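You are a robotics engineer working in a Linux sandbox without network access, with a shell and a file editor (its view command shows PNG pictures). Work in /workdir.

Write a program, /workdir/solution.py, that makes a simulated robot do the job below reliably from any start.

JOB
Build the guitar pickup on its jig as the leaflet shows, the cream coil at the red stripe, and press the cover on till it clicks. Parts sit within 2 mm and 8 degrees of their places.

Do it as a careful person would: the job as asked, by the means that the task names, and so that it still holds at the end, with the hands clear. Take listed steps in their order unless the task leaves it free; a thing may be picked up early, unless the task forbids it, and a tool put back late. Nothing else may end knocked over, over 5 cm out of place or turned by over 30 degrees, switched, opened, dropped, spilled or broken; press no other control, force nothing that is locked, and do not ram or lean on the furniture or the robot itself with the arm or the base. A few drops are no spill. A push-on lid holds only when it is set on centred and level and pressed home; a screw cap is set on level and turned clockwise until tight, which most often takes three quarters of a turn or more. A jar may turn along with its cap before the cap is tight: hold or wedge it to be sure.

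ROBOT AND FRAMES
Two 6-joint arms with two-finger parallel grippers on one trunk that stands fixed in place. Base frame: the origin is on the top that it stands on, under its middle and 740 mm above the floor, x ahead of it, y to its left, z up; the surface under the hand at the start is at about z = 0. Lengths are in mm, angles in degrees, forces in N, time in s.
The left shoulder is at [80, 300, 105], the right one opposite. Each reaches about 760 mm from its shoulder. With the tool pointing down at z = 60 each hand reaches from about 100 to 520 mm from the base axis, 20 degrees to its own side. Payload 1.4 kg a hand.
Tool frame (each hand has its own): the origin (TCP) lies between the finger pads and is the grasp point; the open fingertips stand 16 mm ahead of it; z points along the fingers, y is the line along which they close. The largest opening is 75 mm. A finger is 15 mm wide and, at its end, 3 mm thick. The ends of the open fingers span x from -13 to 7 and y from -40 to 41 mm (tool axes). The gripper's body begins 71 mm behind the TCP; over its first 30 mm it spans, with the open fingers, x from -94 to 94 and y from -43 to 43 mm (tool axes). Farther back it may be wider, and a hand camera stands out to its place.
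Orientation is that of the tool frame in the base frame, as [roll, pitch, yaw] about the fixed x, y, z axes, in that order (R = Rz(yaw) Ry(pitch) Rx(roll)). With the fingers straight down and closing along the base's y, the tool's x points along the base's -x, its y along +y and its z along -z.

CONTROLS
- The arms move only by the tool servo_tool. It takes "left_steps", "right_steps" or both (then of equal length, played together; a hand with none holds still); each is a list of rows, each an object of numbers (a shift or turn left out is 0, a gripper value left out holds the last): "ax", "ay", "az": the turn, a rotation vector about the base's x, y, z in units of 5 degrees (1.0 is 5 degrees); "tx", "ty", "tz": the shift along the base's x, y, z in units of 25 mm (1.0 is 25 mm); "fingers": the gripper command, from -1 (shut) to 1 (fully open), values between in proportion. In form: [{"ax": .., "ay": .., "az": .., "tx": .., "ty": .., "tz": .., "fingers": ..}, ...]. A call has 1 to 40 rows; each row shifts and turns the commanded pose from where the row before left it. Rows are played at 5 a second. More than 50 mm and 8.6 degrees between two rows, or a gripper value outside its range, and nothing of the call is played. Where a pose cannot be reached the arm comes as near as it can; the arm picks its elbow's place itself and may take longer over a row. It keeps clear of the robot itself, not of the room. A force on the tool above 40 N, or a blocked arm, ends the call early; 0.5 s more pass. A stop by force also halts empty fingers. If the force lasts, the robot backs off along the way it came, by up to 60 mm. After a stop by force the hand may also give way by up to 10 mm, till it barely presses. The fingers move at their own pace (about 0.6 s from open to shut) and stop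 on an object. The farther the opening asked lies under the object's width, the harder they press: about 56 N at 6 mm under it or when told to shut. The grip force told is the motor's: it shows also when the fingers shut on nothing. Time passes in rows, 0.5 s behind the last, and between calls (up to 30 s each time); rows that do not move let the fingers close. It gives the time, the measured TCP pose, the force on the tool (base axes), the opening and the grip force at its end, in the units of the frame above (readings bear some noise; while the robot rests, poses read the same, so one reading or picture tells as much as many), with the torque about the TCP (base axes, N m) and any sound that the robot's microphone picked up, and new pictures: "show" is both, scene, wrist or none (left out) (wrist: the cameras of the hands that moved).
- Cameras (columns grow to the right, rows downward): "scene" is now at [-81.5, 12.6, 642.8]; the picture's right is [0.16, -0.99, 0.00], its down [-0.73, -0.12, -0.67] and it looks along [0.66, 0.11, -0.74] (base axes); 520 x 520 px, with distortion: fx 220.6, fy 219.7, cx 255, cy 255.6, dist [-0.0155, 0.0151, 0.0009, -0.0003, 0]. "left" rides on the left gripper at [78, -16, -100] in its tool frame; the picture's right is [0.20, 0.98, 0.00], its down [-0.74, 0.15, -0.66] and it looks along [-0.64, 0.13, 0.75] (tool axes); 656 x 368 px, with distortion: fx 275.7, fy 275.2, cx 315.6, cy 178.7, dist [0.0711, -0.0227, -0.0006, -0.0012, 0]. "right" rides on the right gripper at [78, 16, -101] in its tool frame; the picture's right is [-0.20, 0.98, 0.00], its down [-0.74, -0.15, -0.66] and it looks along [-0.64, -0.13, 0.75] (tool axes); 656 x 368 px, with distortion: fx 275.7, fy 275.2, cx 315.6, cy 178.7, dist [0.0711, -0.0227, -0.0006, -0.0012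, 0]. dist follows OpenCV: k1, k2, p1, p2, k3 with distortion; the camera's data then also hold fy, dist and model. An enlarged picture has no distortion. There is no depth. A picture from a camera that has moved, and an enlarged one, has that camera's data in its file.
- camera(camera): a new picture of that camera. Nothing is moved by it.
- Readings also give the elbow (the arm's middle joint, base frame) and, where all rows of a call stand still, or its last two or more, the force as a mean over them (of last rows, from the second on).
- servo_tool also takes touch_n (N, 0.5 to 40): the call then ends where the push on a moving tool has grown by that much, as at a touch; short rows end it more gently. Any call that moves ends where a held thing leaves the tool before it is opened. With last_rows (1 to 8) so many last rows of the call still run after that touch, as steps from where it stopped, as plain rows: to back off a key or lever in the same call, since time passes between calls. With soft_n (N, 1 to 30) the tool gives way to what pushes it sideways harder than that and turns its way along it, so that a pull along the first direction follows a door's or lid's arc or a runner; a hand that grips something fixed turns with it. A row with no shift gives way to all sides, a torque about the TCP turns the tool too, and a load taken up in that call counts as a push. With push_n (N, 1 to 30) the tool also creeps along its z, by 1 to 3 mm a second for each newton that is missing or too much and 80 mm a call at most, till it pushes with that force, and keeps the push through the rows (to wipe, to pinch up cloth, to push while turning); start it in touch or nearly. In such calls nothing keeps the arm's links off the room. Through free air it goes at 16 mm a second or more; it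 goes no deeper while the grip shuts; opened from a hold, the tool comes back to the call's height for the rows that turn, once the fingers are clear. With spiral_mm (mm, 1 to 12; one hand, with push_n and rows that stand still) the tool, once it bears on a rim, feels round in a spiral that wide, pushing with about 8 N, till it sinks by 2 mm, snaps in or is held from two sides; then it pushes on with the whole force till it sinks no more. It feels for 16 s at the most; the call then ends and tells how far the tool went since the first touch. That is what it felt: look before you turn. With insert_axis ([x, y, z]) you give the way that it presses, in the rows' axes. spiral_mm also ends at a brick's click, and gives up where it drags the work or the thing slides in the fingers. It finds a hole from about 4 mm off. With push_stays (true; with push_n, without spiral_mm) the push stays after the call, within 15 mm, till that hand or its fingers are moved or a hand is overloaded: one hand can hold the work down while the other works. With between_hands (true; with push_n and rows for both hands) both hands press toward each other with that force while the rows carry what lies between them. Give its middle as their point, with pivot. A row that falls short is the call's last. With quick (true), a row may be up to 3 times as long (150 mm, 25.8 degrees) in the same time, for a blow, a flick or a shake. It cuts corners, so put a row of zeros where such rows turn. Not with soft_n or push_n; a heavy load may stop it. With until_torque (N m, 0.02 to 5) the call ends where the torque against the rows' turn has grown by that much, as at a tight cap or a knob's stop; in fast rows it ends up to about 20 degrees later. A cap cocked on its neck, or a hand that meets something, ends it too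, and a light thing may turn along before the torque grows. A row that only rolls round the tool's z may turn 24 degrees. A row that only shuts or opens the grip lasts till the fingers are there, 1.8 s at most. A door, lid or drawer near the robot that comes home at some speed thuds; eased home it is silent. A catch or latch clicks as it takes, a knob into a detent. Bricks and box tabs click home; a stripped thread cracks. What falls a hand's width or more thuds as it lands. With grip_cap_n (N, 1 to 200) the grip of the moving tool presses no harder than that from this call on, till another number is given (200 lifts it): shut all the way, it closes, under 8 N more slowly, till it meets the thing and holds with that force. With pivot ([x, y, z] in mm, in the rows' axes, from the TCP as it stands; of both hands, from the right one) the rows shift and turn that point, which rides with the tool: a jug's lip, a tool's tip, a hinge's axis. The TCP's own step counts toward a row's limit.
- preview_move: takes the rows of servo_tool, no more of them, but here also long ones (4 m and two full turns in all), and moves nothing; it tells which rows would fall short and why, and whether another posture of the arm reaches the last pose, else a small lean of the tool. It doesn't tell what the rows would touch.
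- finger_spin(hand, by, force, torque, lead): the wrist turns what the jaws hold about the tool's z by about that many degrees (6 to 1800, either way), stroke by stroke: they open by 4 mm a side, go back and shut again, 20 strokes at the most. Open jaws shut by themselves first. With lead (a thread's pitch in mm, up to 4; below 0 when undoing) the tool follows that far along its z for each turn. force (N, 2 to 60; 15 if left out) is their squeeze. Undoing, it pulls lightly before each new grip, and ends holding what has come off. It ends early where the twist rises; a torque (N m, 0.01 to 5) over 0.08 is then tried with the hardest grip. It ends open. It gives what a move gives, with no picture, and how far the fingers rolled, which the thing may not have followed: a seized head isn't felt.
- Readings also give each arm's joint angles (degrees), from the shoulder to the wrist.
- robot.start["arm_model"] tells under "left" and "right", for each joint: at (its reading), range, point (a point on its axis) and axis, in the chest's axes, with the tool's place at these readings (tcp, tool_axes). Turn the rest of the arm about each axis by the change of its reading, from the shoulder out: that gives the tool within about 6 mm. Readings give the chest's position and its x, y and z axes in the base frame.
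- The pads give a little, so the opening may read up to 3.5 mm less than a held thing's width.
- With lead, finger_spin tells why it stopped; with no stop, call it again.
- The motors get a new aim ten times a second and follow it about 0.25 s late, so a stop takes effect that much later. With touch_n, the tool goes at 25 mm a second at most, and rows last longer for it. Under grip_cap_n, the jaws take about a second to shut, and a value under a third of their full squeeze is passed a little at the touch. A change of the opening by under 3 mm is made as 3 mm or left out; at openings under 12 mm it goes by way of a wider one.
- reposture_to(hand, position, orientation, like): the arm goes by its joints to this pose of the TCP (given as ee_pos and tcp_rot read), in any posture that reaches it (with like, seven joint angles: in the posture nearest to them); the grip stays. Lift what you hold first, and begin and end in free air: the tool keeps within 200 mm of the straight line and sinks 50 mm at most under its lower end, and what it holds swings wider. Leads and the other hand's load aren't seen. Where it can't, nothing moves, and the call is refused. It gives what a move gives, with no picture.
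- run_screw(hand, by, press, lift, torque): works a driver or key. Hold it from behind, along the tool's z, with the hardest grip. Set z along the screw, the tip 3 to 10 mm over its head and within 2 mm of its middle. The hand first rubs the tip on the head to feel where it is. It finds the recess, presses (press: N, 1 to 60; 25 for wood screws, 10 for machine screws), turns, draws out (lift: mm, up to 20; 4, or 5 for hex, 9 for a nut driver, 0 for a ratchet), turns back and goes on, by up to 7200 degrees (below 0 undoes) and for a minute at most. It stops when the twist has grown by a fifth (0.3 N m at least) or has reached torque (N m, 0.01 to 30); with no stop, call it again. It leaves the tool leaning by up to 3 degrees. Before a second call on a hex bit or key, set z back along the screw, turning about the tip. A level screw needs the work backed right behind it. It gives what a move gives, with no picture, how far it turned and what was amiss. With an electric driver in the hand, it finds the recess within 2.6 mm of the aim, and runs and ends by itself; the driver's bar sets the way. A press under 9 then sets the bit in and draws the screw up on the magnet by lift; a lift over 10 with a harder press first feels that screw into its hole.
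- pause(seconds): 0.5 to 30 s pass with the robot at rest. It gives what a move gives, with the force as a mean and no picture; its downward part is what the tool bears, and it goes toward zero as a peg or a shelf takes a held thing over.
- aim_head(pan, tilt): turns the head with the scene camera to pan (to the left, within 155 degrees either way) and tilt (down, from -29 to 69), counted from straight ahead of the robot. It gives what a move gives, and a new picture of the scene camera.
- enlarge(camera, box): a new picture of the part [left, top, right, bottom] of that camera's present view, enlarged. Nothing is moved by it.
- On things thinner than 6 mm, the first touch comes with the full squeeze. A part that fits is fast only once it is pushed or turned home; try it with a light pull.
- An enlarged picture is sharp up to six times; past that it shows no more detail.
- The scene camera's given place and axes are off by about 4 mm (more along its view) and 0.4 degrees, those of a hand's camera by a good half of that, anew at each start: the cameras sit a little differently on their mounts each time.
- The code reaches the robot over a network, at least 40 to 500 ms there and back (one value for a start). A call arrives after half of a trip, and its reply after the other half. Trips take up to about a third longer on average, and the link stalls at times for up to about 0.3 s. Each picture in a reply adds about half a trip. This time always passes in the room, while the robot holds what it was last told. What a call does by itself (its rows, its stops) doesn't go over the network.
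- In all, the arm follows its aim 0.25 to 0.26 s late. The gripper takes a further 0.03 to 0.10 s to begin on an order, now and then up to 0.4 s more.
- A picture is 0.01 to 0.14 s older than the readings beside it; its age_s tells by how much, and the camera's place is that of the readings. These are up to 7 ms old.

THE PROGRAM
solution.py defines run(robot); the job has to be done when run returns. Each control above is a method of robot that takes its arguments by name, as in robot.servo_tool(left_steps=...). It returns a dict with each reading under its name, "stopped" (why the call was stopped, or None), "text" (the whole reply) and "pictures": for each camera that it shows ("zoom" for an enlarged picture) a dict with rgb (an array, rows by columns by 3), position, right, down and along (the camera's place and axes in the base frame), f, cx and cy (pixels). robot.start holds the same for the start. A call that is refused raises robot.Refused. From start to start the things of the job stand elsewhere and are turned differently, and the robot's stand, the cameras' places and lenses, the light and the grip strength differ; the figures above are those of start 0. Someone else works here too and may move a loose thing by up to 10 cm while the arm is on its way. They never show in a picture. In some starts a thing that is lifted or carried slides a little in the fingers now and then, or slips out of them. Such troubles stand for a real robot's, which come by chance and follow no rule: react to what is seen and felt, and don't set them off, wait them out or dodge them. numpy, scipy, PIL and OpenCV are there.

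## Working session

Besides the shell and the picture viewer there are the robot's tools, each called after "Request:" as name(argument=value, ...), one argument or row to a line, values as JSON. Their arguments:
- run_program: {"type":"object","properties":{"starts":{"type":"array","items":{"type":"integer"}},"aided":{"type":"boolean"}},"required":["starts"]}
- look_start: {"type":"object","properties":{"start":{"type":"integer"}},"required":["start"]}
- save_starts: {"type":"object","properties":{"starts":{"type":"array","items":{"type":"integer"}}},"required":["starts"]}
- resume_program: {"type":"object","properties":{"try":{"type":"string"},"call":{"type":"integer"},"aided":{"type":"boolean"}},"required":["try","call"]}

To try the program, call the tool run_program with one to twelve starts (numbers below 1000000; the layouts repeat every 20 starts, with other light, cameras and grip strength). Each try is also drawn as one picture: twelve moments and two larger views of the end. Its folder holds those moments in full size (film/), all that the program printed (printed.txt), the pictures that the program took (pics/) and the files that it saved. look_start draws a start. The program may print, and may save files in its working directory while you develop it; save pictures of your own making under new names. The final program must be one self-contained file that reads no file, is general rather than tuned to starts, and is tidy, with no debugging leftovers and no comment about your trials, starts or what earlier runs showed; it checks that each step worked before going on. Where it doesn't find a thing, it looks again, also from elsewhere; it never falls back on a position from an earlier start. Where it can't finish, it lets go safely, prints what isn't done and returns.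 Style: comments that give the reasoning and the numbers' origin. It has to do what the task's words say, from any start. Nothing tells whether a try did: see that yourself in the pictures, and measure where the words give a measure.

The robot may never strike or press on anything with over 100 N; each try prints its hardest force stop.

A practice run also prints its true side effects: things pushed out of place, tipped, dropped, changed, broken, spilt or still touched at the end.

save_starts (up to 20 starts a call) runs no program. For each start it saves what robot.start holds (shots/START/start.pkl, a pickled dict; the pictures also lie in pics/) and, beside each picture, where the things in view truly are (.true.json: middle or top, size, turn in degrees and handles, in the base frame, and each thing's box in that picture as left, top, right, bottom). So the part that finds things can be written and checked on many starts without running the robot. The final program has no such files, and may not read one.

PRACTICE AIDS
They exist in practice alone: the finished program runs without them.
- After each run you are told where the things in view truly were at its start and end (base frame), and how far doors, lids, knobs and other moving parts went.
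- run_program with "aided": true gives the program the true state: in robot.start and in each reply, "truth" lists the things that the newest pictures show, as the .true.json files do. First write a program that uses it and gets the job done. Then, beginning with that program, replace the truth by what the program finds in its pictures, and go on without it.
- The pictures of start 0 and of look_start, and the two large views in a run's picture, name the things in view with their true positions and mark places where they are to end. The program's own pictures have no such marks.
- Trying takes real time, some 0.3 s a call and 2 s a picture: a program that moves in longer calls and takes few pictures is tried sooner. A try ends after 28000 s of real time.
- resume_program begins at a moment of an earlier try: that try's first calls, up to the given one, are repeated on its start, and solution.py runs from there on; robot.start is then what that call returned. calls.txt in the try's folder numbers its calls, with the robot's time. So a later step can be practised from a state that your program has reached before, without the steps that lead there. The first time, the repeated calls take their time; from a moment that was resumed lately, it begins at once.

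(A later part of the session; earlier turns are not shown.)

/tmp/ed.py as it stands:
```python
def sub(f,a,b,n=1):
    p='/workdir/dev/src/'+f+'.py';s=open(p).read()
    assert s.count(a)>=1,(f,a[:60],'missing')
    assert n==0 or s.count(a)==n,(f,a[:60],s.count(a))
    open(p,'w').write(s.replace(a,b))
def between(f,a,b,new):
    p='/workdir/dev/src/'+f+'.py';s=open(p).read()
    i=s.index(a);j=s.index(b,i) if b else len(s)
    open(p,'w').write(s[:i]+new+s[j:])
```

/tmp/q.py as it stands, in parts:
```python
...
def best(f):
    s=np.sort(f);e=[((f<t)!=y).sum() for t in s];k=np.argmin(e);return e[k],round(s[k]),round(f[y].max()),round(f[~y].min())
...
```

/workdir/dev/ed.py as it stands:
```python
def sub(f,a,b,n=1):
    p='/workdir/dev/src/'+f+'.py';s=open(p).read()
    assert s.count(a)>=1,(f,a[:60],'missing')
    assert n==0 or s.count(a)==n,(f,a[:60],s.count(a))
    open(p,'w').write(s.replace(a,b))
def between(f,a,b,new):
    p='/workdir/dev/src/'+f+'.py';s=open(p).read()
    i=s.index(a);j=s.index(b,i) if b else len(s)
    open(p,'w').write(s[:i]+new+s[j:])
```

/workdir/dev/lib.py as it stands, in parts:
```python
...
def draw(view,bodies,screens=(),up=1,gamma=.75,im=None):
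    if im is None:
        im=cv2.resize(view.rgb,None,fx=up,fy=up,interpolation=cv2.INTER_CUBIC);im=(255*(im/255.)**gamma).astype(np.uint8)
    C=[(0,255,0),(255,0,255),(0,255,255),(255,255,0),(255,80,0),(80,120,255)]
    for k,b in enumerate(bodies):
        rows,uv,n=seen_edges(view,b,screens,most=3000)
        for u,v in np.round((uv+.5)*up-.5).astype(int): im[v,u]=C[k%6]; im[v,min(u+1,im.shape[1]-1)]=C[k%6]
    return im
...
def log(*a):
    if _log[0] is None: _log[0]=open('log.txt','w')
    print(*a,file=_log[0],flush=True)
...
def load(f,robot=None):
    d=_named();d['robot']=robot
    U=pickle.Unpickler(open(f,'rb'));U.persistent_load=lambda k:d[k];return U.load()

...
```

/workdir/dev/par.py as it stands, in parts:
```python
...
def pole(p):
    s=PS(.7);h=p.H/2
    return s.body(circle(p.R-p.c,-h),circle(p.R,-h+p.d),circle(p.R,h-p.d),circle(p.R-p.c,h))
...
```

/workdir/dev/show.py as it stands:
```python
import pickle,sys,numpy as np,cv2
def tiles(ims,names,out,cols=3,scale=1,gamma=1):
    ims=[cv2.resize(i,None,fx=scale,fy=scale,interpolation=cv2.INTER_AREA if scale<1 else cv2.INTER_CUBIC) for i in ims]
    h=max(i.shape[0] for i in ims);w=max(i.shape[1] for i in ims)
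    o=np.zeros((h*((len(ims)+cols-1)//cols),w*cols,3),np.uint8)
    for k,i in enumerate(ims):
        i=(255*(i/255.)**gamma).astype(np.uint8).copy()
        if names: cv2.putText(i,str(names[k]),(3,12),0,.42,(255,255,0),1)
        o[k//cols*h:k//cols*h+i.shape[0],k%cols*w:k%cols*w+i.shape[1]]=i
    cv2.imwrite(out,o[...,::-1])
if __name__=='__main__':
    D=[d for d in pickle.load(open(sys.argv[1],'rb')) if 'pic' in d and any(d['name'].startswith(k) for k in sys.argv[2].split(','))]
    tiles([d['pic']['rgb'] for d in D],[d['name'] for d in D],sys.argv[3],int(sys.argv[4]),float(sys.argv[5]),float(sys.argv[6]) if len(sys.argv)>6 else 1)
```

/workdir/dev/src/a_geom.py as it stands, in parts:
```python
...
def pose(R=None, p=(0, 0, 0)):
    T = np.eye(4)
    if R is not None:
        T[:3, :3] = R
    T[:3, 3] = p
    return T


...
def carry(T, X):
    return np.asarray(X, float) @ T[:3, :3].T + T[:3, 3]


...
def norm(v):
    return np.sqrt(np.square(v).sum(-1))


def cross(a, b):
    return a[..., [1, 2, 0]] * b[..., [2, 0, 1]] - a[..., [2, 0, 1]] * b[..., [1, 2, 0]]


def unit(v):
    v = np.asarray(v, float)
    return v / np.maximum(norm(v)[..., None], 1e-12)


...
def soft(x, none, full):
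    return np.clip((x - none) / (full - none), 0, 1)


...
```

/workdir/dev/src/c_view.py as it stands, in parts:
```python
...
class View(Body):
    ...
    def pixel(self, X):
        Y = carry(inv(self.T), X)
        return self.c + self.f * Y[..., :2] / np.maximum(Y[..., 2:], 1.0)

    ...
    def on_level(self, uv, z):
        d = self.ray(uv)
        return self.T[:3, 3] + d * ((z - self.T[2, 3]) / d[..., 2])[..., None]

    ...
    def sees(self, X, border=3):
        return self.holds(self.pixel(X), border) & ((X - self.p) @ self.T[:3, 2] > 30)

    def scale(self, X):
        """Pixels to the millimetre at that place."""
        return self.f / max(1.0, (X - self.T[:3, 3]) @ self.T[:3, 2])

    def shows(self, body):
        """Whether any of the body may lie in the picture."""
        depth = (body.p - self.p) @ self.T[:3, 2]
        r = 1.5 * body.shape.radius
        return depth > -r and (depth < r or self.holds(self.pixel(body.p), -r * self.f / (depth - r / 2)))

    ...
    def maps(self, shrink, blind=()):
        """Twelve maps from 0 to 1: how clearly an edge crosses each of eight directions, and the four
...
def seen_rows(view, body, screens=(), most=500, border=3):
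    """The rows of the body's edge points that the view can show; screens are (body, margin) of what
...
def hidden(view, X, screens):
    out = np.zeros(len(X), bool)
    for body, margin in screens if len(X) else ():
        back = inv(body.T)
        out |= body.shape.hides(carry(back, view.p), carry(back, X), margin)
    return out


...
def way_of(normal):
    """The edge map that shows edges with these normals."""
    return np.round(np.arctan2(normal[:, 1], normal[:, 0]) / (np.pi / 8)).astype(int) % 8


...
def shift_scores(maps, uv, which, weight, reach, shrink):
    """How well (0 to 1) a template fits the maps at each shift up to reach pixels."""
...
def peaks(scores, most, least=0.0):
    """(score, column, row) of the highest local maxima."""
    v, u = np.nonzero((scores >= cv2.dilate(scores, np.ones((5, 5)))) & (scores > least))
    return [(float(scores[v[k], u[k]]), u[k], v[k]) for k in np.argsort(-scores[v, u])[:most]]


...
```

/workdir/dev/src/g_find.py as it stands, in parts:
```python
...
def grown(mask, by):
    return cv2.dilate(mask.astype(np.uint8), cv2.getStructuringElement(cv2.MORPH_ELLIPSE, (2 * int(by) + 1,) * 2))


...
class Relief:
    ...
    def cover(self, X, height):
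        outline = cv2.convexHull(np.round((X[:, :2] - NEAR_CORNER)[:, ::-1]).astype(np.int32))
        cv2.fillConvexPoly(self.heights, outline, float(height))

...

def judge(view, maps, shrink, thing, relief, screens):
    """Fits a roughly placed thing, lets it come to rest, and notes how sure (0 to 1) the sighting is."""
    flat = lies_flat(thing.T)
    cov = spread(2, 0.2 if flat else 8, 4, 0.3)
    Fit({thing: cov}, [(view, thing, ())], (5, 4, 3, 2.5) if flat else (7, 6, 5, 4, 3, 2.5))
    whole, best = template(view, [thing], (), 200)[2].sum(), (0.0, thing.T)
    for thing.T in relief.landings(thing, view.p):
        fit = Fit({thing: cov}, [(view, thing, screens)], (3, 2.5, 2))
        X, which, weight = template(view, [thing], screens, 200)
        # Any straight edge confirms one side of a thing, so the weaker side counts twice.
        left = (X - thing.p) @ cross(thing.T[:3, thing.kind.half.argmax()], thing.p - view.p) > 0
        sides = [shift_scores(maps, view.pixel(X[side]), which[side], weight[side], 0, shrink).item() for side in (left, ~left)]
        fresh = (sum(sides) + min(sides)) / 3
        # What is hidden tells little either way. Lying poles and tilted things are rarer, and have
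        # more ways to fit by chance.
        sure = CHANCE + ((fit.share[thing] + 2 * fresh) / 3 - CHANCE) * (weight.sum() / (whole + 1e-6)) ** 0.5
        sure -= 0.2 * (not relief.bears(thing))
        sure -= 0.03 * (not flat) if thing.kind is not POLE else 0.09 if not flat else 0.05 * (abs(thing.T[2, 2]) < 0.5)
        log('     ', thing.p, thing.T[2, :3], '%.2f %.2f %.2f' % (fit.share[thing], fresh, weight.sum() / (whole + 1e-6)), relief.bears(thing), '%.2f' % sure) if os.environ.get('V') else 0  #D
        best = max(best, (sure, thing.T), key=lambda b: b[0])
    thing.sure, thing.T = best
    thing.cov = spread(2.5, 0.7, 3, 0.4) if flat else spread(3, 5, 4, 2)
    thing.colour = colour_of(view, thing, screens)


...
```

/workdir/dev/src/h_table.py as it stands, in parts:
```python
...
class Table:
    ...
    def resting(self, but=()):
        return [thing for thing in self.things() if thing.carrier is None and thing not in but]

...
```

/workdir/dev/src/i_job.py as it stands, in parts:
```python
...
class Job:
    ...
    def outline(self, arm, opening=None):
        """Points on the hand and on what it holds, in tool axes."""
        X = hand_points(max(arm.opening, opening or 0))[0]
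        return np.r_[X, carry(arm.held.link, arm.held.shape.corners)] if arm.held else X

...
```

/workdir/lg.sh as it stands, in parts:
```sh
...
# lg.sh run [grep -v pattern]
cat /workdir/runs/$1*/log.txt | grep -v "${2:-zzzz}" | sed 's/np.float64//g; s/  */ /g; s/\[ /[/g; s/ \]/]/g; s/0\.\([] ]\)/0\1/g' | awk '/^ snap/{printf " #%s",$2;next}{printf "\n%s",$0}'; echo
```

View /tmp/a.png

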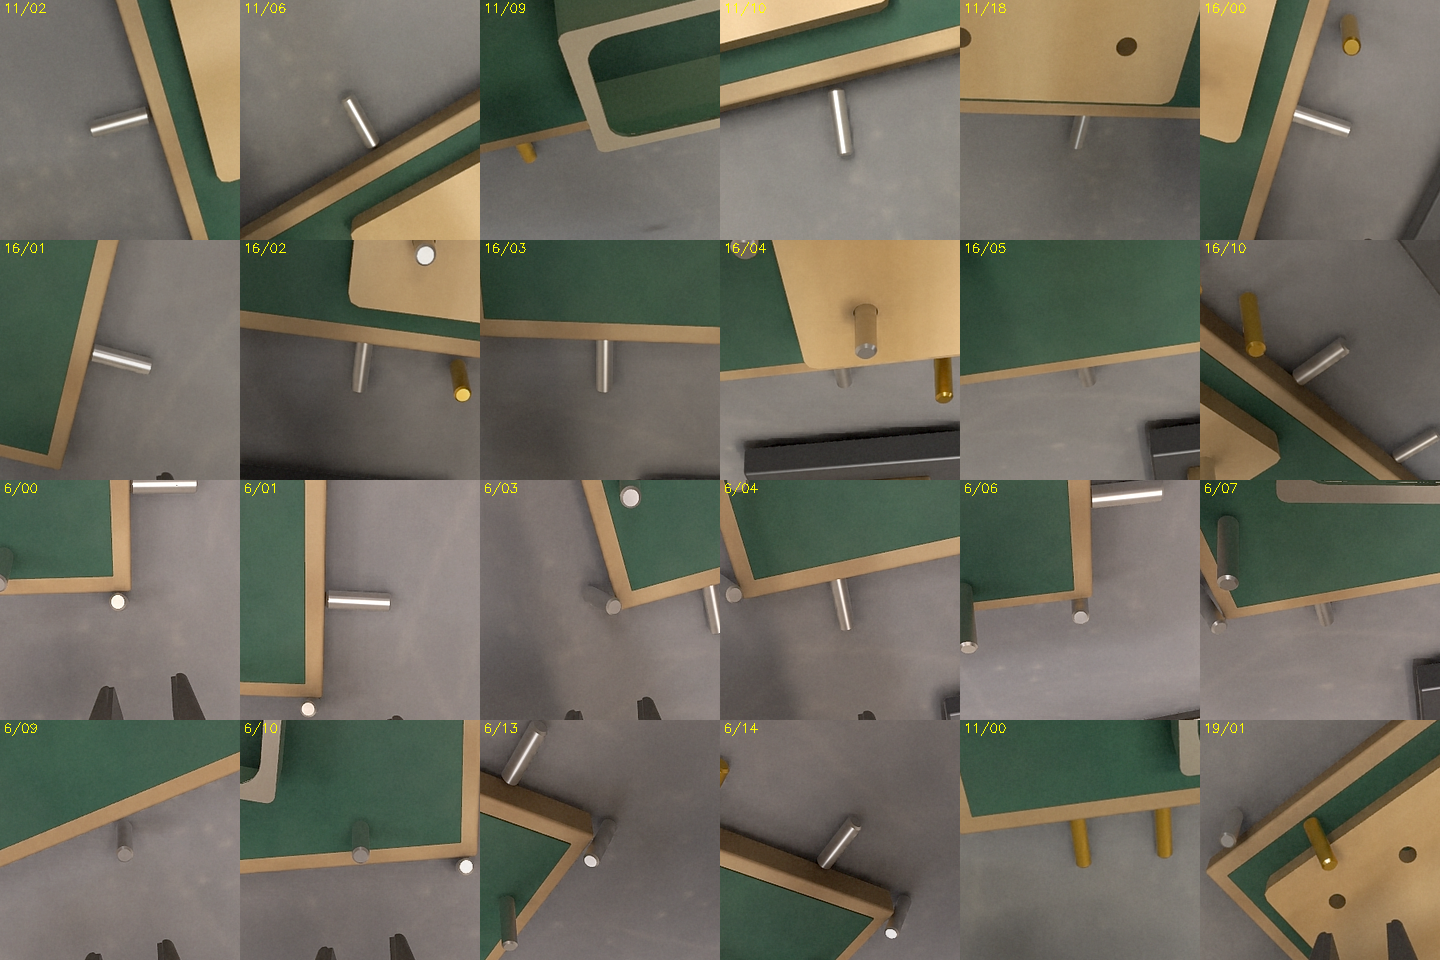

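```bash
cd /workdir; cat > dev/t_odd.py <<'E'
import sys; sys.path.insert(0,'/workdir/dev')
import os; os.environ['NOSNAP']='1'
from lib import *
def outlines(view, shrink, known):
    for body in known:
        E = body.shape.edges[seen_rows(view, body, [(other, 0.2) for other in known], 3000)]
        ends = [view.pixel(carry(body.T, E[:, :3] + k * body.shape.step / 2 * E[:, 3:6])) for k in SIGNS]
        for _, _, corners in body.shape.solids:
            hull = cv2.convexHull(view.pixel(carry(body.T, corners)).astype(np.float32))[:, 0]
            ends = np.r_[ends[0], hull], np.r_[ends[1], np.roll(hull, 1, 0)]
        yield np.round((np.stack(ends, 1).clip(-9999, 9999) + 0.5) / shrink - 0.5).astype(np.int32),int(np.clip(2 * view.scale(body.p) / shrink, 3, 7))
def oddness(image, borders, mm):
    out=np.full(borders.shape,UNSEEN,np.float32)
    n,labels,stats,_=cv2.connectedComponentsWithStats(1-borders,connectivity=4)
    for k in range(1,n):
        u,v,w,h,area=stats[k]
        if area<150*mm*mm: continue
        box=np.s_[v:v+h,u:u+w];inside=labels[box]==k;part=image[box]
        size=int(8*mm)*2+1
        ground=cv2.boxFilter(part*inside[...,None],-1,(2*size,2*size))/(cv2.boxFilter(inside.astype(np.float32),-1,(2*size,2*size))[...,None]+1e-6)
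        for _ in range(2):
            ground=cv2.medianBlur(np.where(inside[...,None],part,ground).clip(0,255).astype(np.uint8),size).astype(np.float32)
        d=norm(part-ground)/3**.5/(ground.mean(2)+DARK)
        out[box][inside]=soft(d,.02,.06)[inside]
    return out
if __name__=='__main__':
  want='11/02 11/06 11/09 11/10 11/18 16/00 16/01 16/02 16/03 16/04 16/05 16/10 6/00 6/01 6/03 6/04 6/06 6/07 6/09 6/10 6/13 6/14 11/00 19/01'.split()
  ims=[]
  for w in want:
    a,b=w.split('/');job,arm,c,x,P=load(f'/workdir/runs/029_start{a}/v{b}.pkl');tb=job.table;v=job.view
    known=[t for t in tb.resting() if t.kind is not POLE and v.shows(t)]
    t0=time.time()
    borders=np.zeros(v.image.shape[:2],np.uint8)
    for lines,th in outlines(v,1,known): cv2.polylines(borders,lines,False,1,th)
    borders|=grown(v.cover(arm.fingers+[arm.palm]),2)
    o=oddness(v.image,borders,v.scale(c));print(w,'%.2f'%v.scale(c),'%.2f'%(time.time()-t0))
    im=np.dstack([o*255]*3).astype(np.uint8);u,w=v.pixel(c).astype(int)
    ims.append(np.pad(im,((120,120),(120,120),(0,0)))[max(w,0):max(w,0)+240,max(u,0):max(u,0)+240])
  tiles(ims,want,'/tmp/a.png',6,1)
E
rm -f /tmp/a.png; python3 dev/t_odd.py | tr '\n' ';'
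```

```text
11/02 3.39 0.10;11/06 3.18 0.12;11/09 3.39 0.08;11/10 3.46 0.10;11/18 3.23 0.08;16/00 3.39 0.10;16/01 3.46 0.10;16/02 3.45 0.09;16/03 3.51 0.09;16/04 3.53 0.08;16/05 3.57 0.12;16/10 3.50 0.13;6/00 3.30 0.07;6/01 3.59 0.09;6/03 3.53 0.10;6/04 3.41 0.09;6/06 3.51 0.07;6/07 3.40 0.10;6/09 3.47 0.12;6/10 3.59 0.09;6/13 3.44 0.11;6/14 3.41 0.11;11/00 3.35 0.08;19/01 3.50 0.12;
```

View /tmp/a.png

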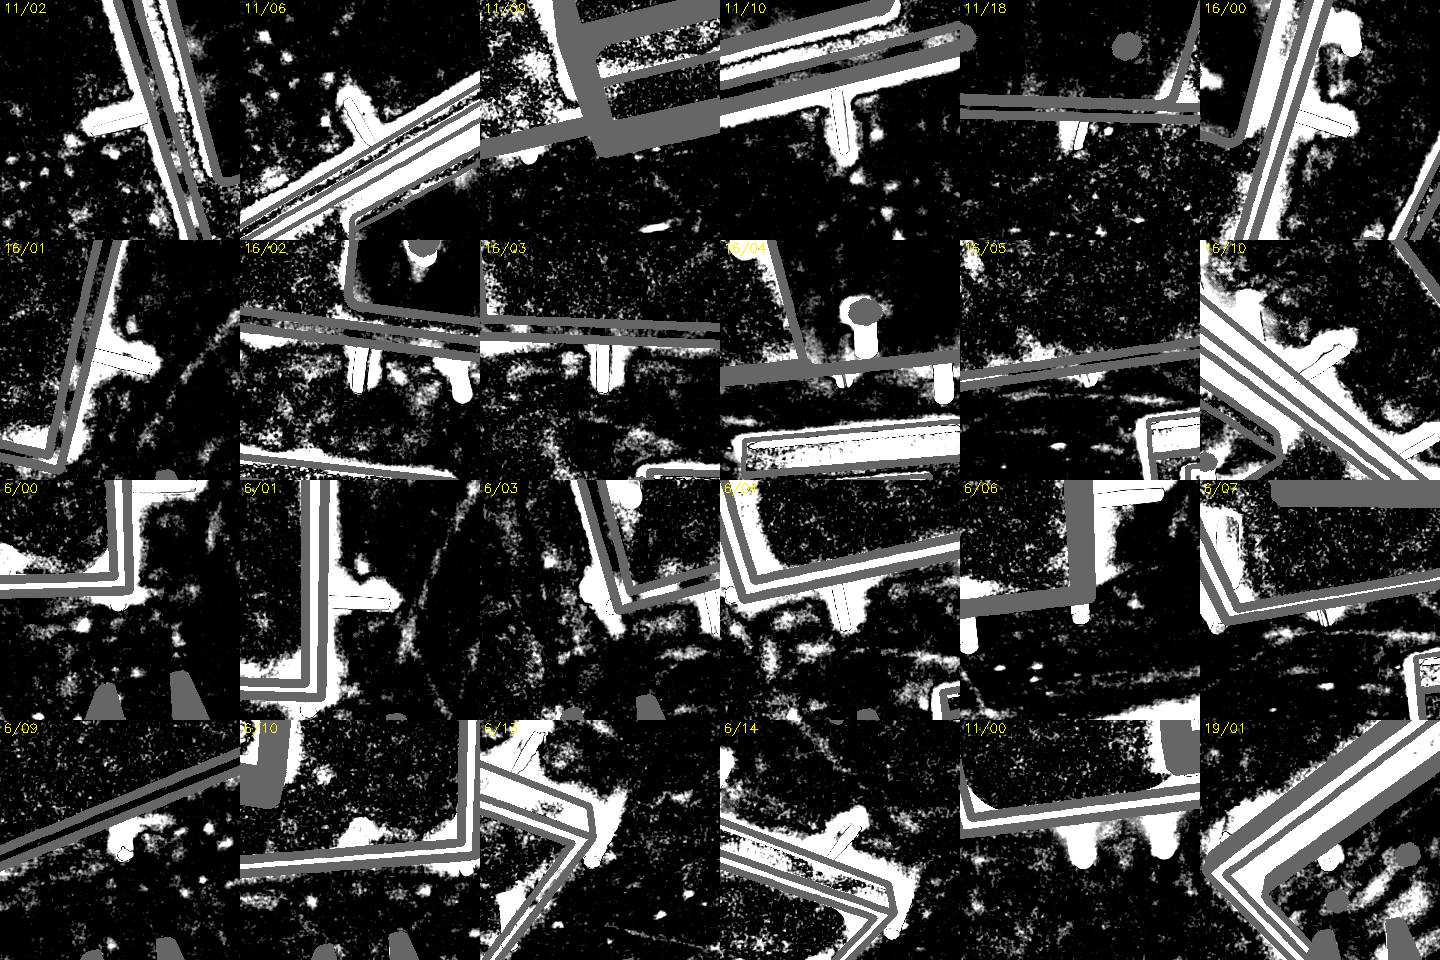

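```bash
cd /workdir; cat > dev/t_odd2.py <<'E'
import sys; sys.path.insert(0,'/workdir/dev')
import os; os.environ['NOSNAP']='1'
from lib import *
want='11/02 11/06 11/10 11/18 16/01 16/03 16/05 6/01 6/04 6/07 6/03 6/09'.split()
ims=[];nn=[]
for w in want:
    a,b=w.split('/');job,arm,c,x,P=load(f'/workdir/runs/029_start{a}/v{b}.pkl');tb=job.table;v=job.view
    u,k=v.pixel(c).astype(int)
    ims.append(v.rgb[k-45:k+45,u-45:u+45]);nn.append(w)
    m=v.maps(1)[:8,k-45:k+45,u-45:u+45]
    hsv=np.dstack([m.argmax(0)*22,np.full(m.shape[1:],255),m.max(0)*255]).astype(np.uint8)
    ims.append(cv2.cvtColor(hsv,cv2.COLOR_HSV2RGB));nn.append('')
tiles(ims,nn,'/tmp/a.png',6,2.6)
E
rm -f /tmp/a.png; python3 dev/t_odd2.py
```

```text
(no output)
```

View /tmp/a.png

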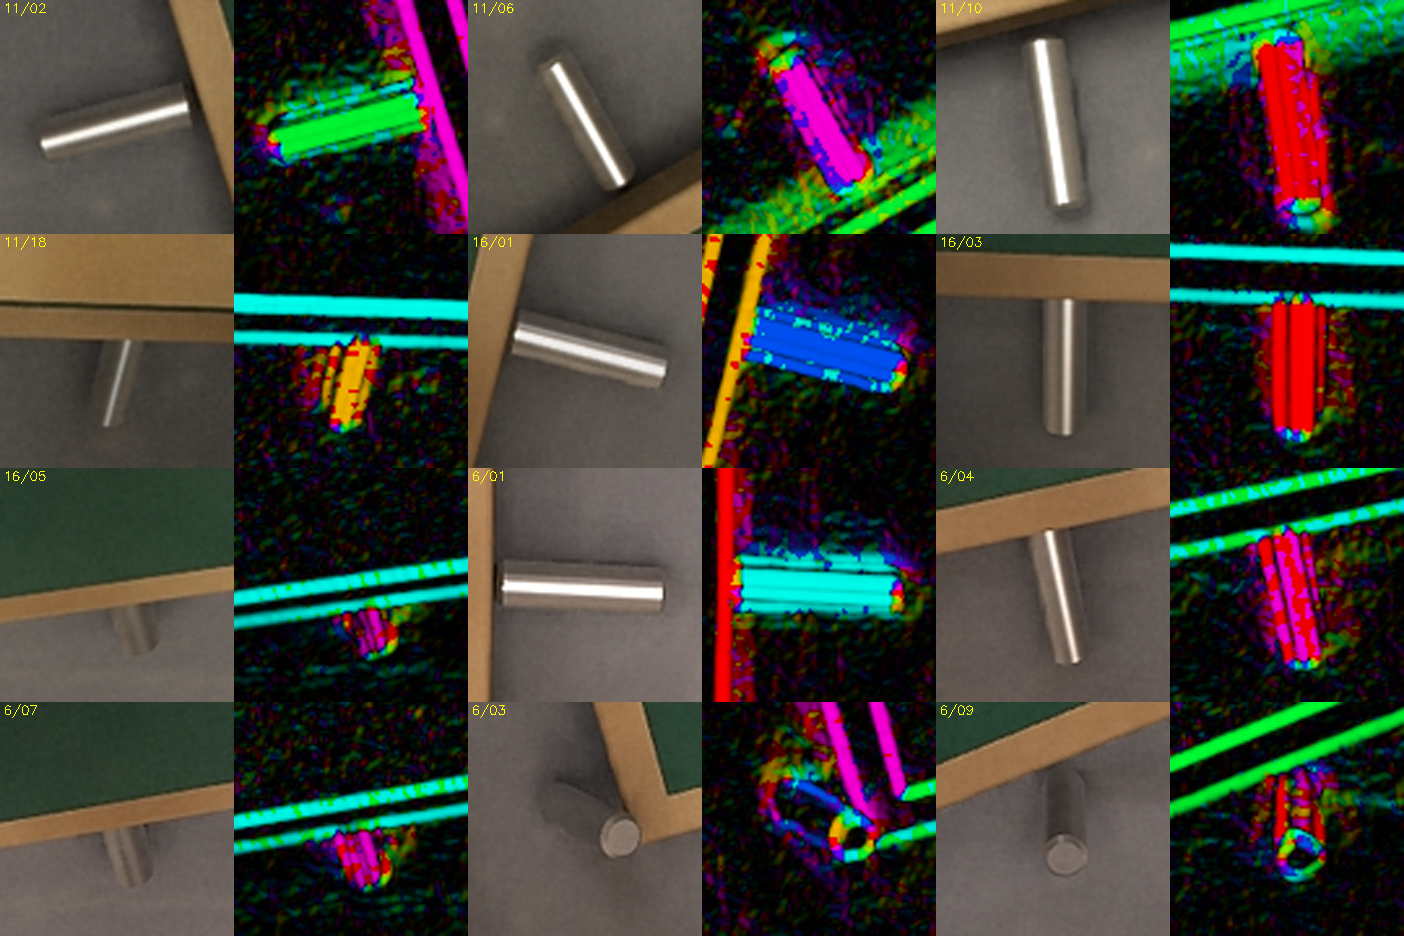

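```bash
cd /workdir; cp -r dev/src /tmp/src_backup_1940; cat dev/t_map.py; python3 - <<'E'
import sys; sys.path.insert(0,'/workdir/dev')
from ed import *
sub('g_find.py','''def judge(view''','''def streak(view, maps, shrink, pole, screens):
    """A pole's side mirrors the room as stripes along it, which can outshine its outline. Gives how well (0 to 1)
    such stripes fill the pole and end round it, and the pose within 2.5 mm at which they do so best."""
    axis = pole.T[:3, 2]
    across = cross(axis, unit(view.p - pole.p))
    along, aside = np.array(list(itertools.product(np.arange(-12, 13, 1.5), (-4.5, -3.6, -2, -1, 0, 1, 2, 3.6, 4.5)))).T
    X = pole.p + np.outer(along, axis) + np.outer(aside, unit(across))
    uv, inside = view.pixel(X), (np.abs(along) < 8) & (np.abs(aside) < 3)
    clear = ~hidden(view, X, screens) & view.sees(X) & (np.abs(along) != 9)
    if norm(across) < 0.6 or (clear & inside).sum() < 15:
        return 0.0, pole.T
    way = way_of(np.diff(view.pixel([pole.p, pole.p + axis]), axis=0)[:, ::-1] * [1, -1])
    within, around = (shift_scores(maps, uv[rows], way.repeat(rows.sum()), np.ones(rows.sum()), 2.5 * view.scale(pole.p), shrink)
                      for rows in (clear & inside, clear & ~inside))
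    score, u, v = peaks(within - around, 1, -2)[0]
    return score, pose(pole.T[:3, :3], view.on_level(view.pixel(pole.p) + shrink * (np.array([u, v]) - len(within) // 2), pole.p[2]))


def judge(view''')
sub('g_find.py','''        fresh = (sum(sides) + min(sides)) / 3
''','''        fresh = (sum(sides) + min(sides)) / 3
        if thing.kind is POLE and abs(thing.T[2, 2]) < 0.5:
            log('     streak %.2f %.2f' % (fresh, streak(view, maps, shrink, thing, screens)[0])) if os.environ.get('V') else 0  #D
            fresh, thing.T = max((fresh, thing.T), streak(view, maps, shrink, thing, screens), key=lambda pair: pair[0])
''')
E
python3 dev/t_pole.py | grep -v 'tilt   0 yaw.*false \[\]' | sed 's/array//;s/np.float64//g'
```

```text
import sys; sys.path.insert(0,'/workdir/dev')
import os;os.environ['NOSNAP']='1'
from lib import *
import lib
from multiprocessing import Pool
def one(s):
    lib._log[0]=open('/dev/null','w')
    sc,tl,tr=survey_data(s);t=time.time();o=[];seen=[]
    top=overhead(tl);tb=Table();assert tb.map(sc,top);F=tb.fixtures
    pl=[x for x in tr if 'baseplate' in x['name']][0]['centre'];off1=carry(F[2].T,[-40,45,29])-pl;off1[2]=0
    tray=[x for x in tr if 'tray' in x['name']][0]['centre'];off2=F[1].p-np.array([tray[0]+40,tray[1]+307,0])
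    for th in tb.loose:
        key={'pole':'pole piece'}.get(nm(th),nm(th));off=off2 if th.kind in(POLE,COVER) else off1
        c=[x for x in tr if key in x['name'] and 'board' not in x['name']];d=[norm(th.p[:2]-off[:2]-x['centre'][:2]) for x in c];x=c[int(np.argmin(d))]
        e=th.p-off-x['centre'];tilt=np.degrees(np.arccos(min(1,abs(th.T[2,2]))))
        bad=norm(e)>4 or (th.colour and th.colour not in x['name']) or abs(tilt-min(x['tilt'],180-x['tilt']))>6
        if norm(e[:2])<14 and th.sure>LIKELY: seen.append(x)
        if bad: o.append('!%s%.2f/%.2f%s t%d/%d'%(nm(th)[0],th.sure,getattr(th,'value',0),str(e.round().astype(int)).replace(' ',','),tilt,x['tilt']))
        elif th.kind is BOBBIN or th.sure<.5 or .45<getattr(th,'value',0)<.9: o.append('%s%.2f/%.2f'%(nm(th)[0],th.sure,getattr(th,'value',0)))
    o.append('MISS '+str([(x['name'][0],int(x['centre'][0]-F[1].p[0]),int(x['centre'][1]-F[1].p[1]),int(x['centre'][2])) for x in tr if ('pole piece' in x['name'] and 'board' not in x['name'] or 'bobbin' in x['name'] or 'cover' in x['name']) and x not in seen]).replace(' ',''))
    save((top,tb,tr),f'/tmp/tb{s}.pkl',None)
    return '%d %s | %.0f'%(s,' '.join(o),time.time()-t)
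if __name__=='__main__':
    with Pool(2) as P:
        for r in P.imap(one,[int(a) for a in sys.argv[1:]] or range(20)): print(r,flush=True)
11/00 gold tilt  90 yaw  -90 map | ('gold 0.62 d', ([-1.3, -0.2,  0.4]), 'tilt 90') false [] 0.9s
11/01 gold tilt  90 yaw  -90 map | ('gold 0.62 d', ([-0.5,  0.2,  0.4]), 'tilt 90') false [] 0.9s
11/02 silv tilt  90 yaw   -4 map | false [] 0.9s
11/03 gold tilt  90 yaw  104 map | ('gold 0.66 d', ([ 0.5, -0.9,  0.4]), 'tilt 90') false [] 0.6s
11/04 gold tilt  90 yaw  -90 map | ('gold 0.62 d', ([-0.2, -0.4,  0.4]), 'tilt 90') false [] 1.0s
11/05 gold tilt  90 yaw  -90 map | ('gold 0.58 d', ([-0.2,  0.1,  0.4]), 'tilt 90') false [] 1.1s
11/06 silv tilt  90 yaw   -4 map | false [] 0.6s
11/07 gold tilt  90 yaw  104 map | ('gold 0.57 d', ([ 1.2, -0.7,  0.4]), 'tilt 90') false [] 1.0s
11/08 gold tilt  90 yaw  -90 map | ('gold 0.49 d', ([-0. , -0.3,  0.4]), 'tilt 90') false [] 0.9s
11/09 gold tilt  90 yaw  -90 map | false [] 1.0s
11/10 silv tilt  90 yaw   -4 map | false [('silver', (0.57)), ('silver', (0.47))] 0.7s
11/16 gold tilt  90 yaw  -90 map | ('gold 0.56 d', ([-0.3, -0.5,  0.4]), 'tilt 90') false [] 0.8s
11/17 gold tilt  90 yaw  -90 map | ('gold 0.56 d', ([-0.2,  0. ,  0.4]), 'tilt 90') false [] 1.0s
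11/18 silv tilt  90 yaw   -4 map | false [] 0.5s
11/19 gold tilt  90 yaw  104 map | ('gold 0.56 d', ([ 0.7, -1.3,  0.4]), 'tilt 90') false [] 0.7s
16/00 silv tilt  90 yaw -180 map | ('silv 0.49 d', ([-1.8, -0. ,  0.4]), 'tilt 90') false [] 1.1s
16/01 silv tilt  90 yaw -179 map | ('silv 0.50 d', ([-2.4, -0.3,  0.4]), 'tilt 90') false [] 0.8s
16/02 silv tilt  90 yaw -180 map | ('silv 0.45 d', ([-0.4, -0.1,  0.4]), 'tilt 90') false [] 1.0s
16/03 silv tilt  90 yaw -179 map | false [('silver', (0.51))] 0.5s
16/04 silv tilt  90 yaw -180 map | false [] 1.1s
16/05 silv tilt  90 yaw -179 map | false [] 0.7s
16/10 silv tilt  90 yaw -180 map | ('silv 0.54 d', ([-0.1, -0. ,  0.4]), 'tilt 90') false [] 1.0s
16/11 silv tilt  90 yaw -179 map | ('silv 0.57 d', ([-0.6, -0.4,  0.4]), 'tilt 90') false [] 0.8s
19/00 gold tilt  90 yaw -164 map | ('gold 0.54 d', ([-0.1, -0.5,  0.4]), 'tilt 90') false [] 0.7s
19/01 gold tilt  27 yaw   83 map | ('gold 0.52 d', ([ 0.8, -0.8, -0.3]), 'tilt 27') false [] 0.9s
19/02 gold tilt  90 yaw -164 map | ('gold 0.59 d', ([ 0.1, -0.5,  0.4]), 'tilt 90') false [] 0.9s
19/03 gold tilt  27 yaw   83 map | ('gold 0.55 d', ([ 0.8, -0.5, -0.2]), 'tilt 27') false [] 0.8s
19/04 gold tilt  90 yaw -164 map | ('gold 0.54 d', ([-0.1, -0.6,  0.4]), 'tilt 90') false [] 0.9s
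19/05 gold tilt  27 yaw   83 map | ('gold 0.56 d', ([ 0.7, -0.6, -0.2]), 'tilt 27') false [] 1.0s
19/12 gold tilt  90 yaw -164 map | ('gold 0.61 d', ([ 0.1, -0.4,  0.4]), 'tilt 90') false [] 0.9s
19/13 gold tilt  27 yaw   83 map | ('gold 0.49 d', ([ 0.8, -0.8, -0.3]), 'tilt 27') false [] 1.1s
6/00 silv tilt  27 yaw -163 map | ('silv 0.49 d', ([ 0.2, -1.5, -0.2]), 'tilt 26') false [] 0.8s
6/01 silv tilt  90 yaw    0 map | ('silv 0.49 d', ([-0.6, -0.5,  0.4]), 'tilt 90') false [] 0.8s
6/02 gold tilt  90 yaw   -1 map | ('gold 0.54 d', ([ 0.3, -0.4,  0.4]), 'tilt 90') false [] 1.0s
6/03 silv tilt  27 yaw -163 map | ('silv 0.58 d', ([-3.2,  2.7, -0.2]), 'tilt 24') false [] 1.0s
6/04 silv tilt  90 yaw    0 map | false [] 0.6s
6/05 gold tilt  90 yaw   -1 map | ('gold 0.52 d', ([ 0.2, -0.4,  0.4]), 'tilt 90') false [] 0.8s
6/06 silv tilt  27 yaw -163 map | ('silv 0.52 d', ([ 0.6, -0.5, -0.3]), 'tilt 28') false [] 0.9s
6/07 silv tilt  90 yaw    0 map | false [] 0.7s
6/08 gold tilt  90 yaw   -1 map | ('gold 0.56 d', ([ 0.2, -0.3,  0.4]), 'tilt 90') false [] 0.8s
6/13 silv tilt  27 yaw -163 map | ('silv 0.55 d', ([ 0.3, -1. , -0.2]), 'tilt 27') false [] 0.9s
6/14 silv tilt  90 yaw    0 map | ('silv 0.56 d', ([-0.3, -0.9,  0.4]), 'tilt 90') false [] 0.9s
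6/15 gold tilt  90 yaw   -1 map | ('gold 0.59 d', ([ 0.3, -0.5,  0.4]), 'tilt 90') false [] 0.8sTraceback (most recent call last):
  File "<stdin>", line 3, in <module>
  File "/workdir/dev/ed.py", line 2, in sub
    p='/workdir/dev/src/'+f+'.py';s=open(p).read()
                                    ~~~~^^^
FileNotFoundError: [Errno 2] No such file or directory: '/workdir/dev/src/g_find.py.py'
```

```bash
cd /workdir; python3 - <<'E'
import sys; sys.path.insert(0,'/workdir/dev')
from ed import *
sub('g_find','''def judge(view''','''def streak(view, maps, shrink, pole, screens):
    """A pole's side mirrors the room as stripes along it, which can outshine its outline. Gives how well (0 to 1)
    such stripes fill the pole and end round it, and the pose within 2.5 mm at which they do so best."""
    axis = pole.T[:3, 2]
    across = cross(axis, unit(view.p - pole.p))
    along, aside = np.array(list(itertools.product(np.arange(-12, 13, 1.5), (-4.5, -3.6, -2, -1, 0, 1, 2, 3.6, 4.5)))).T
    X = pole.p + np.outer(along, axis) + np.outer(aside, unit(across))
    uv, inside = view.pixel(X), (np.abs(along) < 8) & (np.abs(aside) < 3)
    clear = ~hidden(view, X, screens) & view.sees(X) & (np.abs(along) != 9)
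    if norm(across) < 0.6 or (clear & inside).sum() < 15:
        return 0.0, pole.T
    way = way_of(np.diff(view.pixel([pole.p, pole.p + axis]), axis=0)[:, ::-1] * [1, -1])
    within, around = (shift_scores(maps, uv[rows], way.repeat(rows.sum()), np.ones(rows.sum()), 2.5 * view.scale(pole.p), shrink)
                      for rows in (clear & inside, clear & ~inside))
    score, u, v = peaks(within - around, 1, -2)[0]
    return score, pose(pole.T[:3, :3], view.on_level(view.pixel(pole.p) + shrink * (np.array([u, v]) - len(within) // 2), pole.p[2]))


def judge(view''')
sub('g_find','''        fresh = (sum(sides) + min(sides)) / 3
''','''        fresh = (sum(sides) + min(sides)) / 3
        if thing.kind is POLE and abs(thing.T[2, 2]) < 0.5:
            log('     streak %.2f %.2f' % (fresh, streak(view, maps, shrink, thing, screens)[0])) if os.environ.get('V') else 0  #D
            fresh, thing.T = max((fresh, thing.T), streak(view, maps, shrink, thing, screens), key=lambda pair: pair[0])
''')
E
cat > tp.sh <<'E'
python3 dev/t_pole.py "$@" | grep -v 'tilt   0 yaw.*false \[\]' | sed "s/array//;s/np.float64//g;s/false \[\]//;s/[]['(),]//g;s/ map//;s/tilt//g;s/yaw *[-0-9]*//;s/  */ /g;s/ [0-9.]*s$//" | paste - - 
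E
chmod +x tp.sh; ./tp.sh
```

```text
11/00 gold 90 | gold 0.62 d -1.3 -0.2 0.4 90	11/01 gold 90 | gold 0.62 d -0.5 0.2 0.4 90
11/02 silv 90 | silv 0.51 d -0.6 -0.6 0.4 90	11/03 gold 90 | gold 0.66 d 0.5 -0.9 0.4 90
11/04 gold 90 | gold 0.62 d -0.2 -0.4 0.4 90	11/05 gold 90 | gold 0.58 d -0.2 0.1 0.4 90
11/06 silv 90 | silv 0.62 d 0.2 0.1 0.4 90	11/07 gold 90 | gold 0.63 d 1.8 -0.7 0.4 90
11/08 gold 90 | gold 0.49 d -0. -0.3 0.4 90	11/09 gold 90 |
11/10 silv 90 | silv 0.58 d 0.2 -0.3 0.4 90	11/16 gold 90 | gold 0.56 d -0.3 -0.5 0.4 90
11/17 gold 90 | gold 0.56 d -0.2 0. 0.4 90	11/18 silv 90 | silv 0.50 d 0.3 -1.8 0.4 90
11/19 gold 90 | gold 0.56 d 0.7 -1.3 0.4 90	16/00 silv 90 | silv 0.55 d 0.8 0.2 0.4 90
16/01 silv 90 | silv 0.57 d -0. 0.3 0.4 90	16/02 silv 90 | silv 0.53 d 0.1 0.6 0.4 90
16/03 silv 90 | silv 0.58 d 0.1 -0.2 0.4 90	16/04 silv 90 |
16/05 silv 90 |	16/10 silv 90 | silv 0.61 d 0.1 -0.9 0.4 90
16/11 silv 90 | silv 0.66 d -0.5 -1.3 0.4 90	19/00 gold 90 | gold 0.67 d 0.3 0.3 0.4 90
19/01 gold 27 | gold 0.52 d 0.8 -0.8 -0.3 27	19/02 gold 90 | gold 0.64 d 0.1 0.8 0.4 90
19/03 gold 27 | gold 0.55 d 0.8 -0.5 -0.2 27	19/04 gold 90 | gold 0.56 d 0.5 -0.5 0.4 90
19/05 gold 27 | gold 0.56 d 0.7 -0.6 -0.2 27	19/12 gold 90 | gold 0.61 d 0.1 -0.4 0.4 90
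19/13 gold 27 | gold 0.49 d 0.8 -0.8 -0.3 27 false silver 0.51	6/00 silv 27 | silv 0.49 d 0.2 -1.5 -0.2 26
6/01 silv 90 | silv 0.65 d -0.7 0. 0.4 90	6/02 gold 90 | gold 0.63 d 0.8 0.2 0.4 90
6/03 silv 27 | silv 0.58 d -3.2 2.7 -0.2 24	6/04 silv 90 | silv 0.52 d 0.1 0. 0.4 90
6/05 gold 90 | gold 0.52 d 0.2 -0.4 0.4 90	6/06 silv 27 | silv 0.52 d 0.6 -0.5 -0.3 28
6/07 silv 90 |	6/08 gold 90 | gold 0.56 d 0.2 -0.3 0.4 90
6/13 silv 27 | silv 0.55 d 0.3 -1. -0.2 27	6/14 silv 90 | silv 0.63 d 0.6 -2.2 0.4 90
6/15 gold 90 | gold 0.60 d 1.1 -1.8 0.4 90	
```

```bash
cd /workdir; python3 - <<'E'
import sys; sys.path.insert(0,'/workdir/dev')
from ed import *
sub('g_find','''            log('     streak %.2f %.2f' % (fresh, streak(view, maps, shrink, thing, screens)[0])) if os.environ.get('V') else 0  #D
            fresh, thing.T = max((fresh, thing.T), streak(view, maps, shrink, thing, screens), key=lambda pair: pair[0])
''','''            stripes, T = streak(view, maps, shrink, thing, screens)
            log('     streak %.2f %.2f' % (fresh, stripes)) if os.environ.get('V') else 0  #D
            # A highlight may lie 2 mm off the middle, so a fair outline tells the place better.
            fresh, thing.T = max(fresh, stripes), T if stripes > fresh + 0.25 else thing.T
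''')
E
./tp.sh | grep -o '[0-9/]* silv 90[^	]*'| paste - -; NOSNAP=1 python3 dev/t_map.py
```

```text
11/02 silv 90 | silv 0.51 d -1.8 -0.2 0.4 90	11/06 silv 90 | silv 0.62 d 0.2 0.1 0.4 90
11/10 silv 90 | silv 0.58 d 0.2 -0.3 0.4 90	11/18 silv 90 | silv 0.50 d 0.3 -1.8 0.4 90
16/00 silv 90 | silv 0.55 d -1.8 -0. 0.4 90	16/01 silv 90 | silv 0.57 d -2.4 -0.3 0.4 90
16/02 silv 90 | silv 0.53 d -0.4 -0.1 0.4 90	16/03 silv 90 | silv 0.58 d -1. -0.3 0.4 90
16/04 silv 90 |	16/05 silv 90 |
16/10 silv 90 | silv 0.61 d -0.1 -0. 0.4 90	16/11 silv 90 | silv 0.66 d -0.6 -0.4 0.4 90
6/01 silv 90 | silv 0.65 d -0.6 -0.5 0.4 90	6/04 silv 90 | silv 0.52 d -0.6 -0.5 0.4 90
6/07 silv 90 |	6/14 silv 90 | silv 0.63 d -0.3 -0.9 0.4 90
0 !m0.70/0.00[1,0,0] t0/0 !s0.68/0.00[1,0,0] t0/0 !s0.68/0.00[1,0,0] t0/0 b0.75/1.27 b0.59/0.25 !p0.54/0.10[162,,22,-19] t89/0 !p0.44/0.17[156,,68,-19] t89/0 MISS [] | 20
1 !m0.71/0.00[0,0,0] t0/0 !s0.70/0.00[0,0,0] t0/0 !s0.64/0.00[0,0,0] t0/0 b0.72/0.33 b0.66/1.34 !c0.46/0.00[-5,,2,,4] t15/15 !p0.38/0.24[,45,-70,,-7] t89/0 !p0.38/0.27[39,45,24] t89/0 MISS [('s',-2,-106,9)] | 20
2 !m0.71/0.00[0,0,0] t0/0 !s0.70/0.00[0,0,0] t0/0 !s0.69/0.00[0,0,0] t0/0 b0.76/1.14 b0.75/0.22 !p0.68/1.25[-4,,2,,7] t0/0 !p0.58/0.22[101,,,3,-19] t89/0 !p0.57/0.21[109,,20,-19] t89/0 p0.48/0.10 MISS [] | 19
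3 !m0.73/0.00[0,0,0] t0/0 !s0.69/0.00[0,0,0] t0/0 !s0.69/0.00[0,0,0] t0/0 b0.81/1.40 b0.81/0.21 !p0.41/0.06[,,2,-13,,-7] t89/0 MISS [] | 19
4 !m0.73/0.00[,0,-1,,0] t0/0 !s0.67/0.00[-1,,0,,0] t0/0 !s0.67/0.00[0,0,0] t0/0 b0.83/1.48 b0.72/0.27 !p0.66/1.15[,,0,-67,,,0] t0/0 !p0.53/0.13[,84,-54,-19] t89/0 p0.49/0.13 MISS [] | 19
5 !m0.72/0.00[0,0,0] t0/0 !s0.72/0.00[0,0,0] t0/0 !s0.70/0.00[0,0,0] t0/0 b0.79/1.34 b0.57/0.23 !p0.53/0.23[117,,16,-19] t89/0 !p0.48/0.25[,79,-88,-19] t89/0 !p0.46/0.28[119,,51,-19] t89/0 !p0.45/0.23[,82,-46,-19] t89/0 MISS [('s',-84,-69,9)] | 19
6 !m0.72/0.00[0,0,0] t0/0 !s0.67/0.00[0,0,0] t0/0 !s0.67/0.00[0,0,0] t0/0 b0.78/1.44 b0.77/0.29 !p0.42/0.04[,,0,-13,,-7] t89/0 !p0.39/0.00[18,-3,-7] t89/0 MISS [] | 19
7 !m0.71/0.00[0,0,0] t0/0 !s0.66/0.00[0,0,0] t0/0 !s0.66/0.00[0,0,0] t0/0 b0.71/0.28 b0.62/1.39 !p0.53/0.38[,2,-1,,0] t34/0 !p0.36/0.30[,8,,9,-7] t89/0 !p0.35/0.34[,6,,9,-7] t89/0 MISS [] | 20
8 !m0.69/0.00[0,0,0] t0/0 !s0.68/0.00[-1,,1,,0] t0/0 !s0.65/0.00[0,0,0] t0/0 b0.72/0.25 b0.53/1.33 !p0.55/0.17[,78,-26,,-7] t89/0 p0.47/1.15 p0.42/0.16 !p0.40/0.08[23,51,,1] t0/0 MISS [('s',68,72,21)] | 19
9 !m0.71/0.00[1,0,0] t0/0 !s0.67/0.00[1,0,0] t0/0 !s0.65/0.00[1,0,0] t0/0 b0.76/0.29 b0.76/1.37 !p0.81/1.21[20,24,,0] t0/0 !p0.43/0.08[,,1,-12,,-7] t89/0 !p0.37/0.08[-1,44,14] t0/0 MISS [] | 19
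10 !m0.72/0.00[0,0,0] t0/0 !s0.70/0.00[0,0,0] t0/0 !s0.69/0.00[0,0,0] t0/0 b0.76/1.24 b0.70/0.11 !p0.56/0.16[-8,,8,11] t0/0 p0.49/1.39 !p0.44/0.17[109,,54,-19] t89/0 MISS [] | 20
11 !m0.75/0.00[0,0,0] t0/0 !s0.68/0.00[0,0,0] t0/0 !s0.67/0.00[0,0,0] t0/0 b0.74/1.39 b0.74/0.24 MISS [] | 19
12 !m0.74/0.00[0,0,0] t0/0 !s0.68/0.00[0,1,0] t0/0 !s0.66/0.00[0,1,0] t0/0 b0.79/1.24 b0.74/0.26 !p0.51/0.15[-7,,4,11] t0/0 !p0.49/0.25[,,9,-12,,-7] t89/0 p0.49/1.18 !p0.39/0.10[-3,34,14] t0/0 MISS [] | 20
13 !m0.69/0.00[0,1,0] t0/0 !s0.67/0.00[-1,,1,,0] t0/0 !s0.64/0.00[0,1,0] t0/0 b0.77/1.24 b0.75/0.20 p0.50/1.26 p0.49/0.13 p0.49/0.12 !p0.38/0.15[,,2,-11,,-7] t89/0 !p0.35/0.06[33,37,21] t0/90 MISS [] | 20
14 !m0.70/0.00[0,0,0] t0/0 !s0.69/0.00[0,0,0] t0/0 !s0.66/0.00[0,0,0] t0/0 b0.78/1.28 b0.76/0.27 !p0.63/1.14[-4,,3,,9] t23/0 !p0.42/0.11[,10,-17,-19] t89/0 !p0.42/0.13[-4,,4,,7] t0/90 !p0.36/0.06[17,-1,-7] t89/0 !p0.36/0.23[-6,,2,,0] t0/0 MISS [('s',98,-60,2),('s',70,86,21)] | 20
15 !m0.71/0.00[1,0,0] t0/0 !s0.68/0.00[1,0,0] t0/0 !s0.66/0.00[1,0,0] t0/0 b0.81/0.29 b0.77/1.45 !p0.64/1.45[,10,-34,,,0] t0/0 p0.41/0.18 MISS [('s',70,-34,21)] | 20
16 !m0.70/0.00[0,0,0] t0/0 !s0.70/0.00[,0,-1,,0] t0/0 !s0.69/0.00[0,0,0] t0/0 b0.82/1.33 b0.71/0.20 !c0.63/0.00[-9,12,,3] t19/4 !p0.58/0.21[124,-52,-19] t89/0 !p0.40/0.21[,85,-42,-19] t89/0 MISS [('o',77,-94,21)] | 20
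17 !m0.72/0.00[1,0,0] t0/0 !s0.72/0.00[1,0,0] t0/0 !s0.72/0.00[1,0,0] t0/0 b0.79/1.33 b0.78/0.20 !p0.45/0.11[,,2,-14,,-7] t89/0 p0.44/0.17 !p0.38/0.06[11,,4,-7] t89/0 MISS [('s',82,-60,9),('g',-99,-96,2)] | 20
18 !m0.72/0.00[1,0,0] t0/0 !s0.68/0.00[,1,-1,,0] t0/0 !s0.67/0.00[1,0,0] t0/0 b0.77/0.34 b0.72/1.25 !p0.51/0.15[121,,15,-19] t89/0 !p0.50/0.21[,91,-40,-19] t89/0 !p0.47/0.13[,6,-3,-7] t89/0 MISS [] | 19
19 !m0.74/0.00[1,0,0] t0/0 !s0.74/0.00[,1,-1,,0] t0/0 !s0.67/0.00[1,0,0] t0/0 b0.78/1.38 b0.78/0.12 !p0.47/0.09[,,19,-140,,-19] t89/0 MISS [] | 19
```

```bash
cd /workdir; rm -f /tmp/a.png; python3 - <<'E'
import sys; sys.path.insert(0,'/workdir/dev')
from lib import *
ims=[]
for s in (0,5,18,2):
    top,tb,tr=load(f'/tmp/tb{s}.pkl');im=draw(top,[p for p in tb.loose if p.kind is POLE]);u,v=top.pixel(tb.fixtures[1].p+[70,0,0]).astype(int)
    ims.append(im[max(v-220,0):v+200,u-300:u+300])
tiles(ims,None,'/tmp/a.png',2,1)
E
```

```text
(no output)
```

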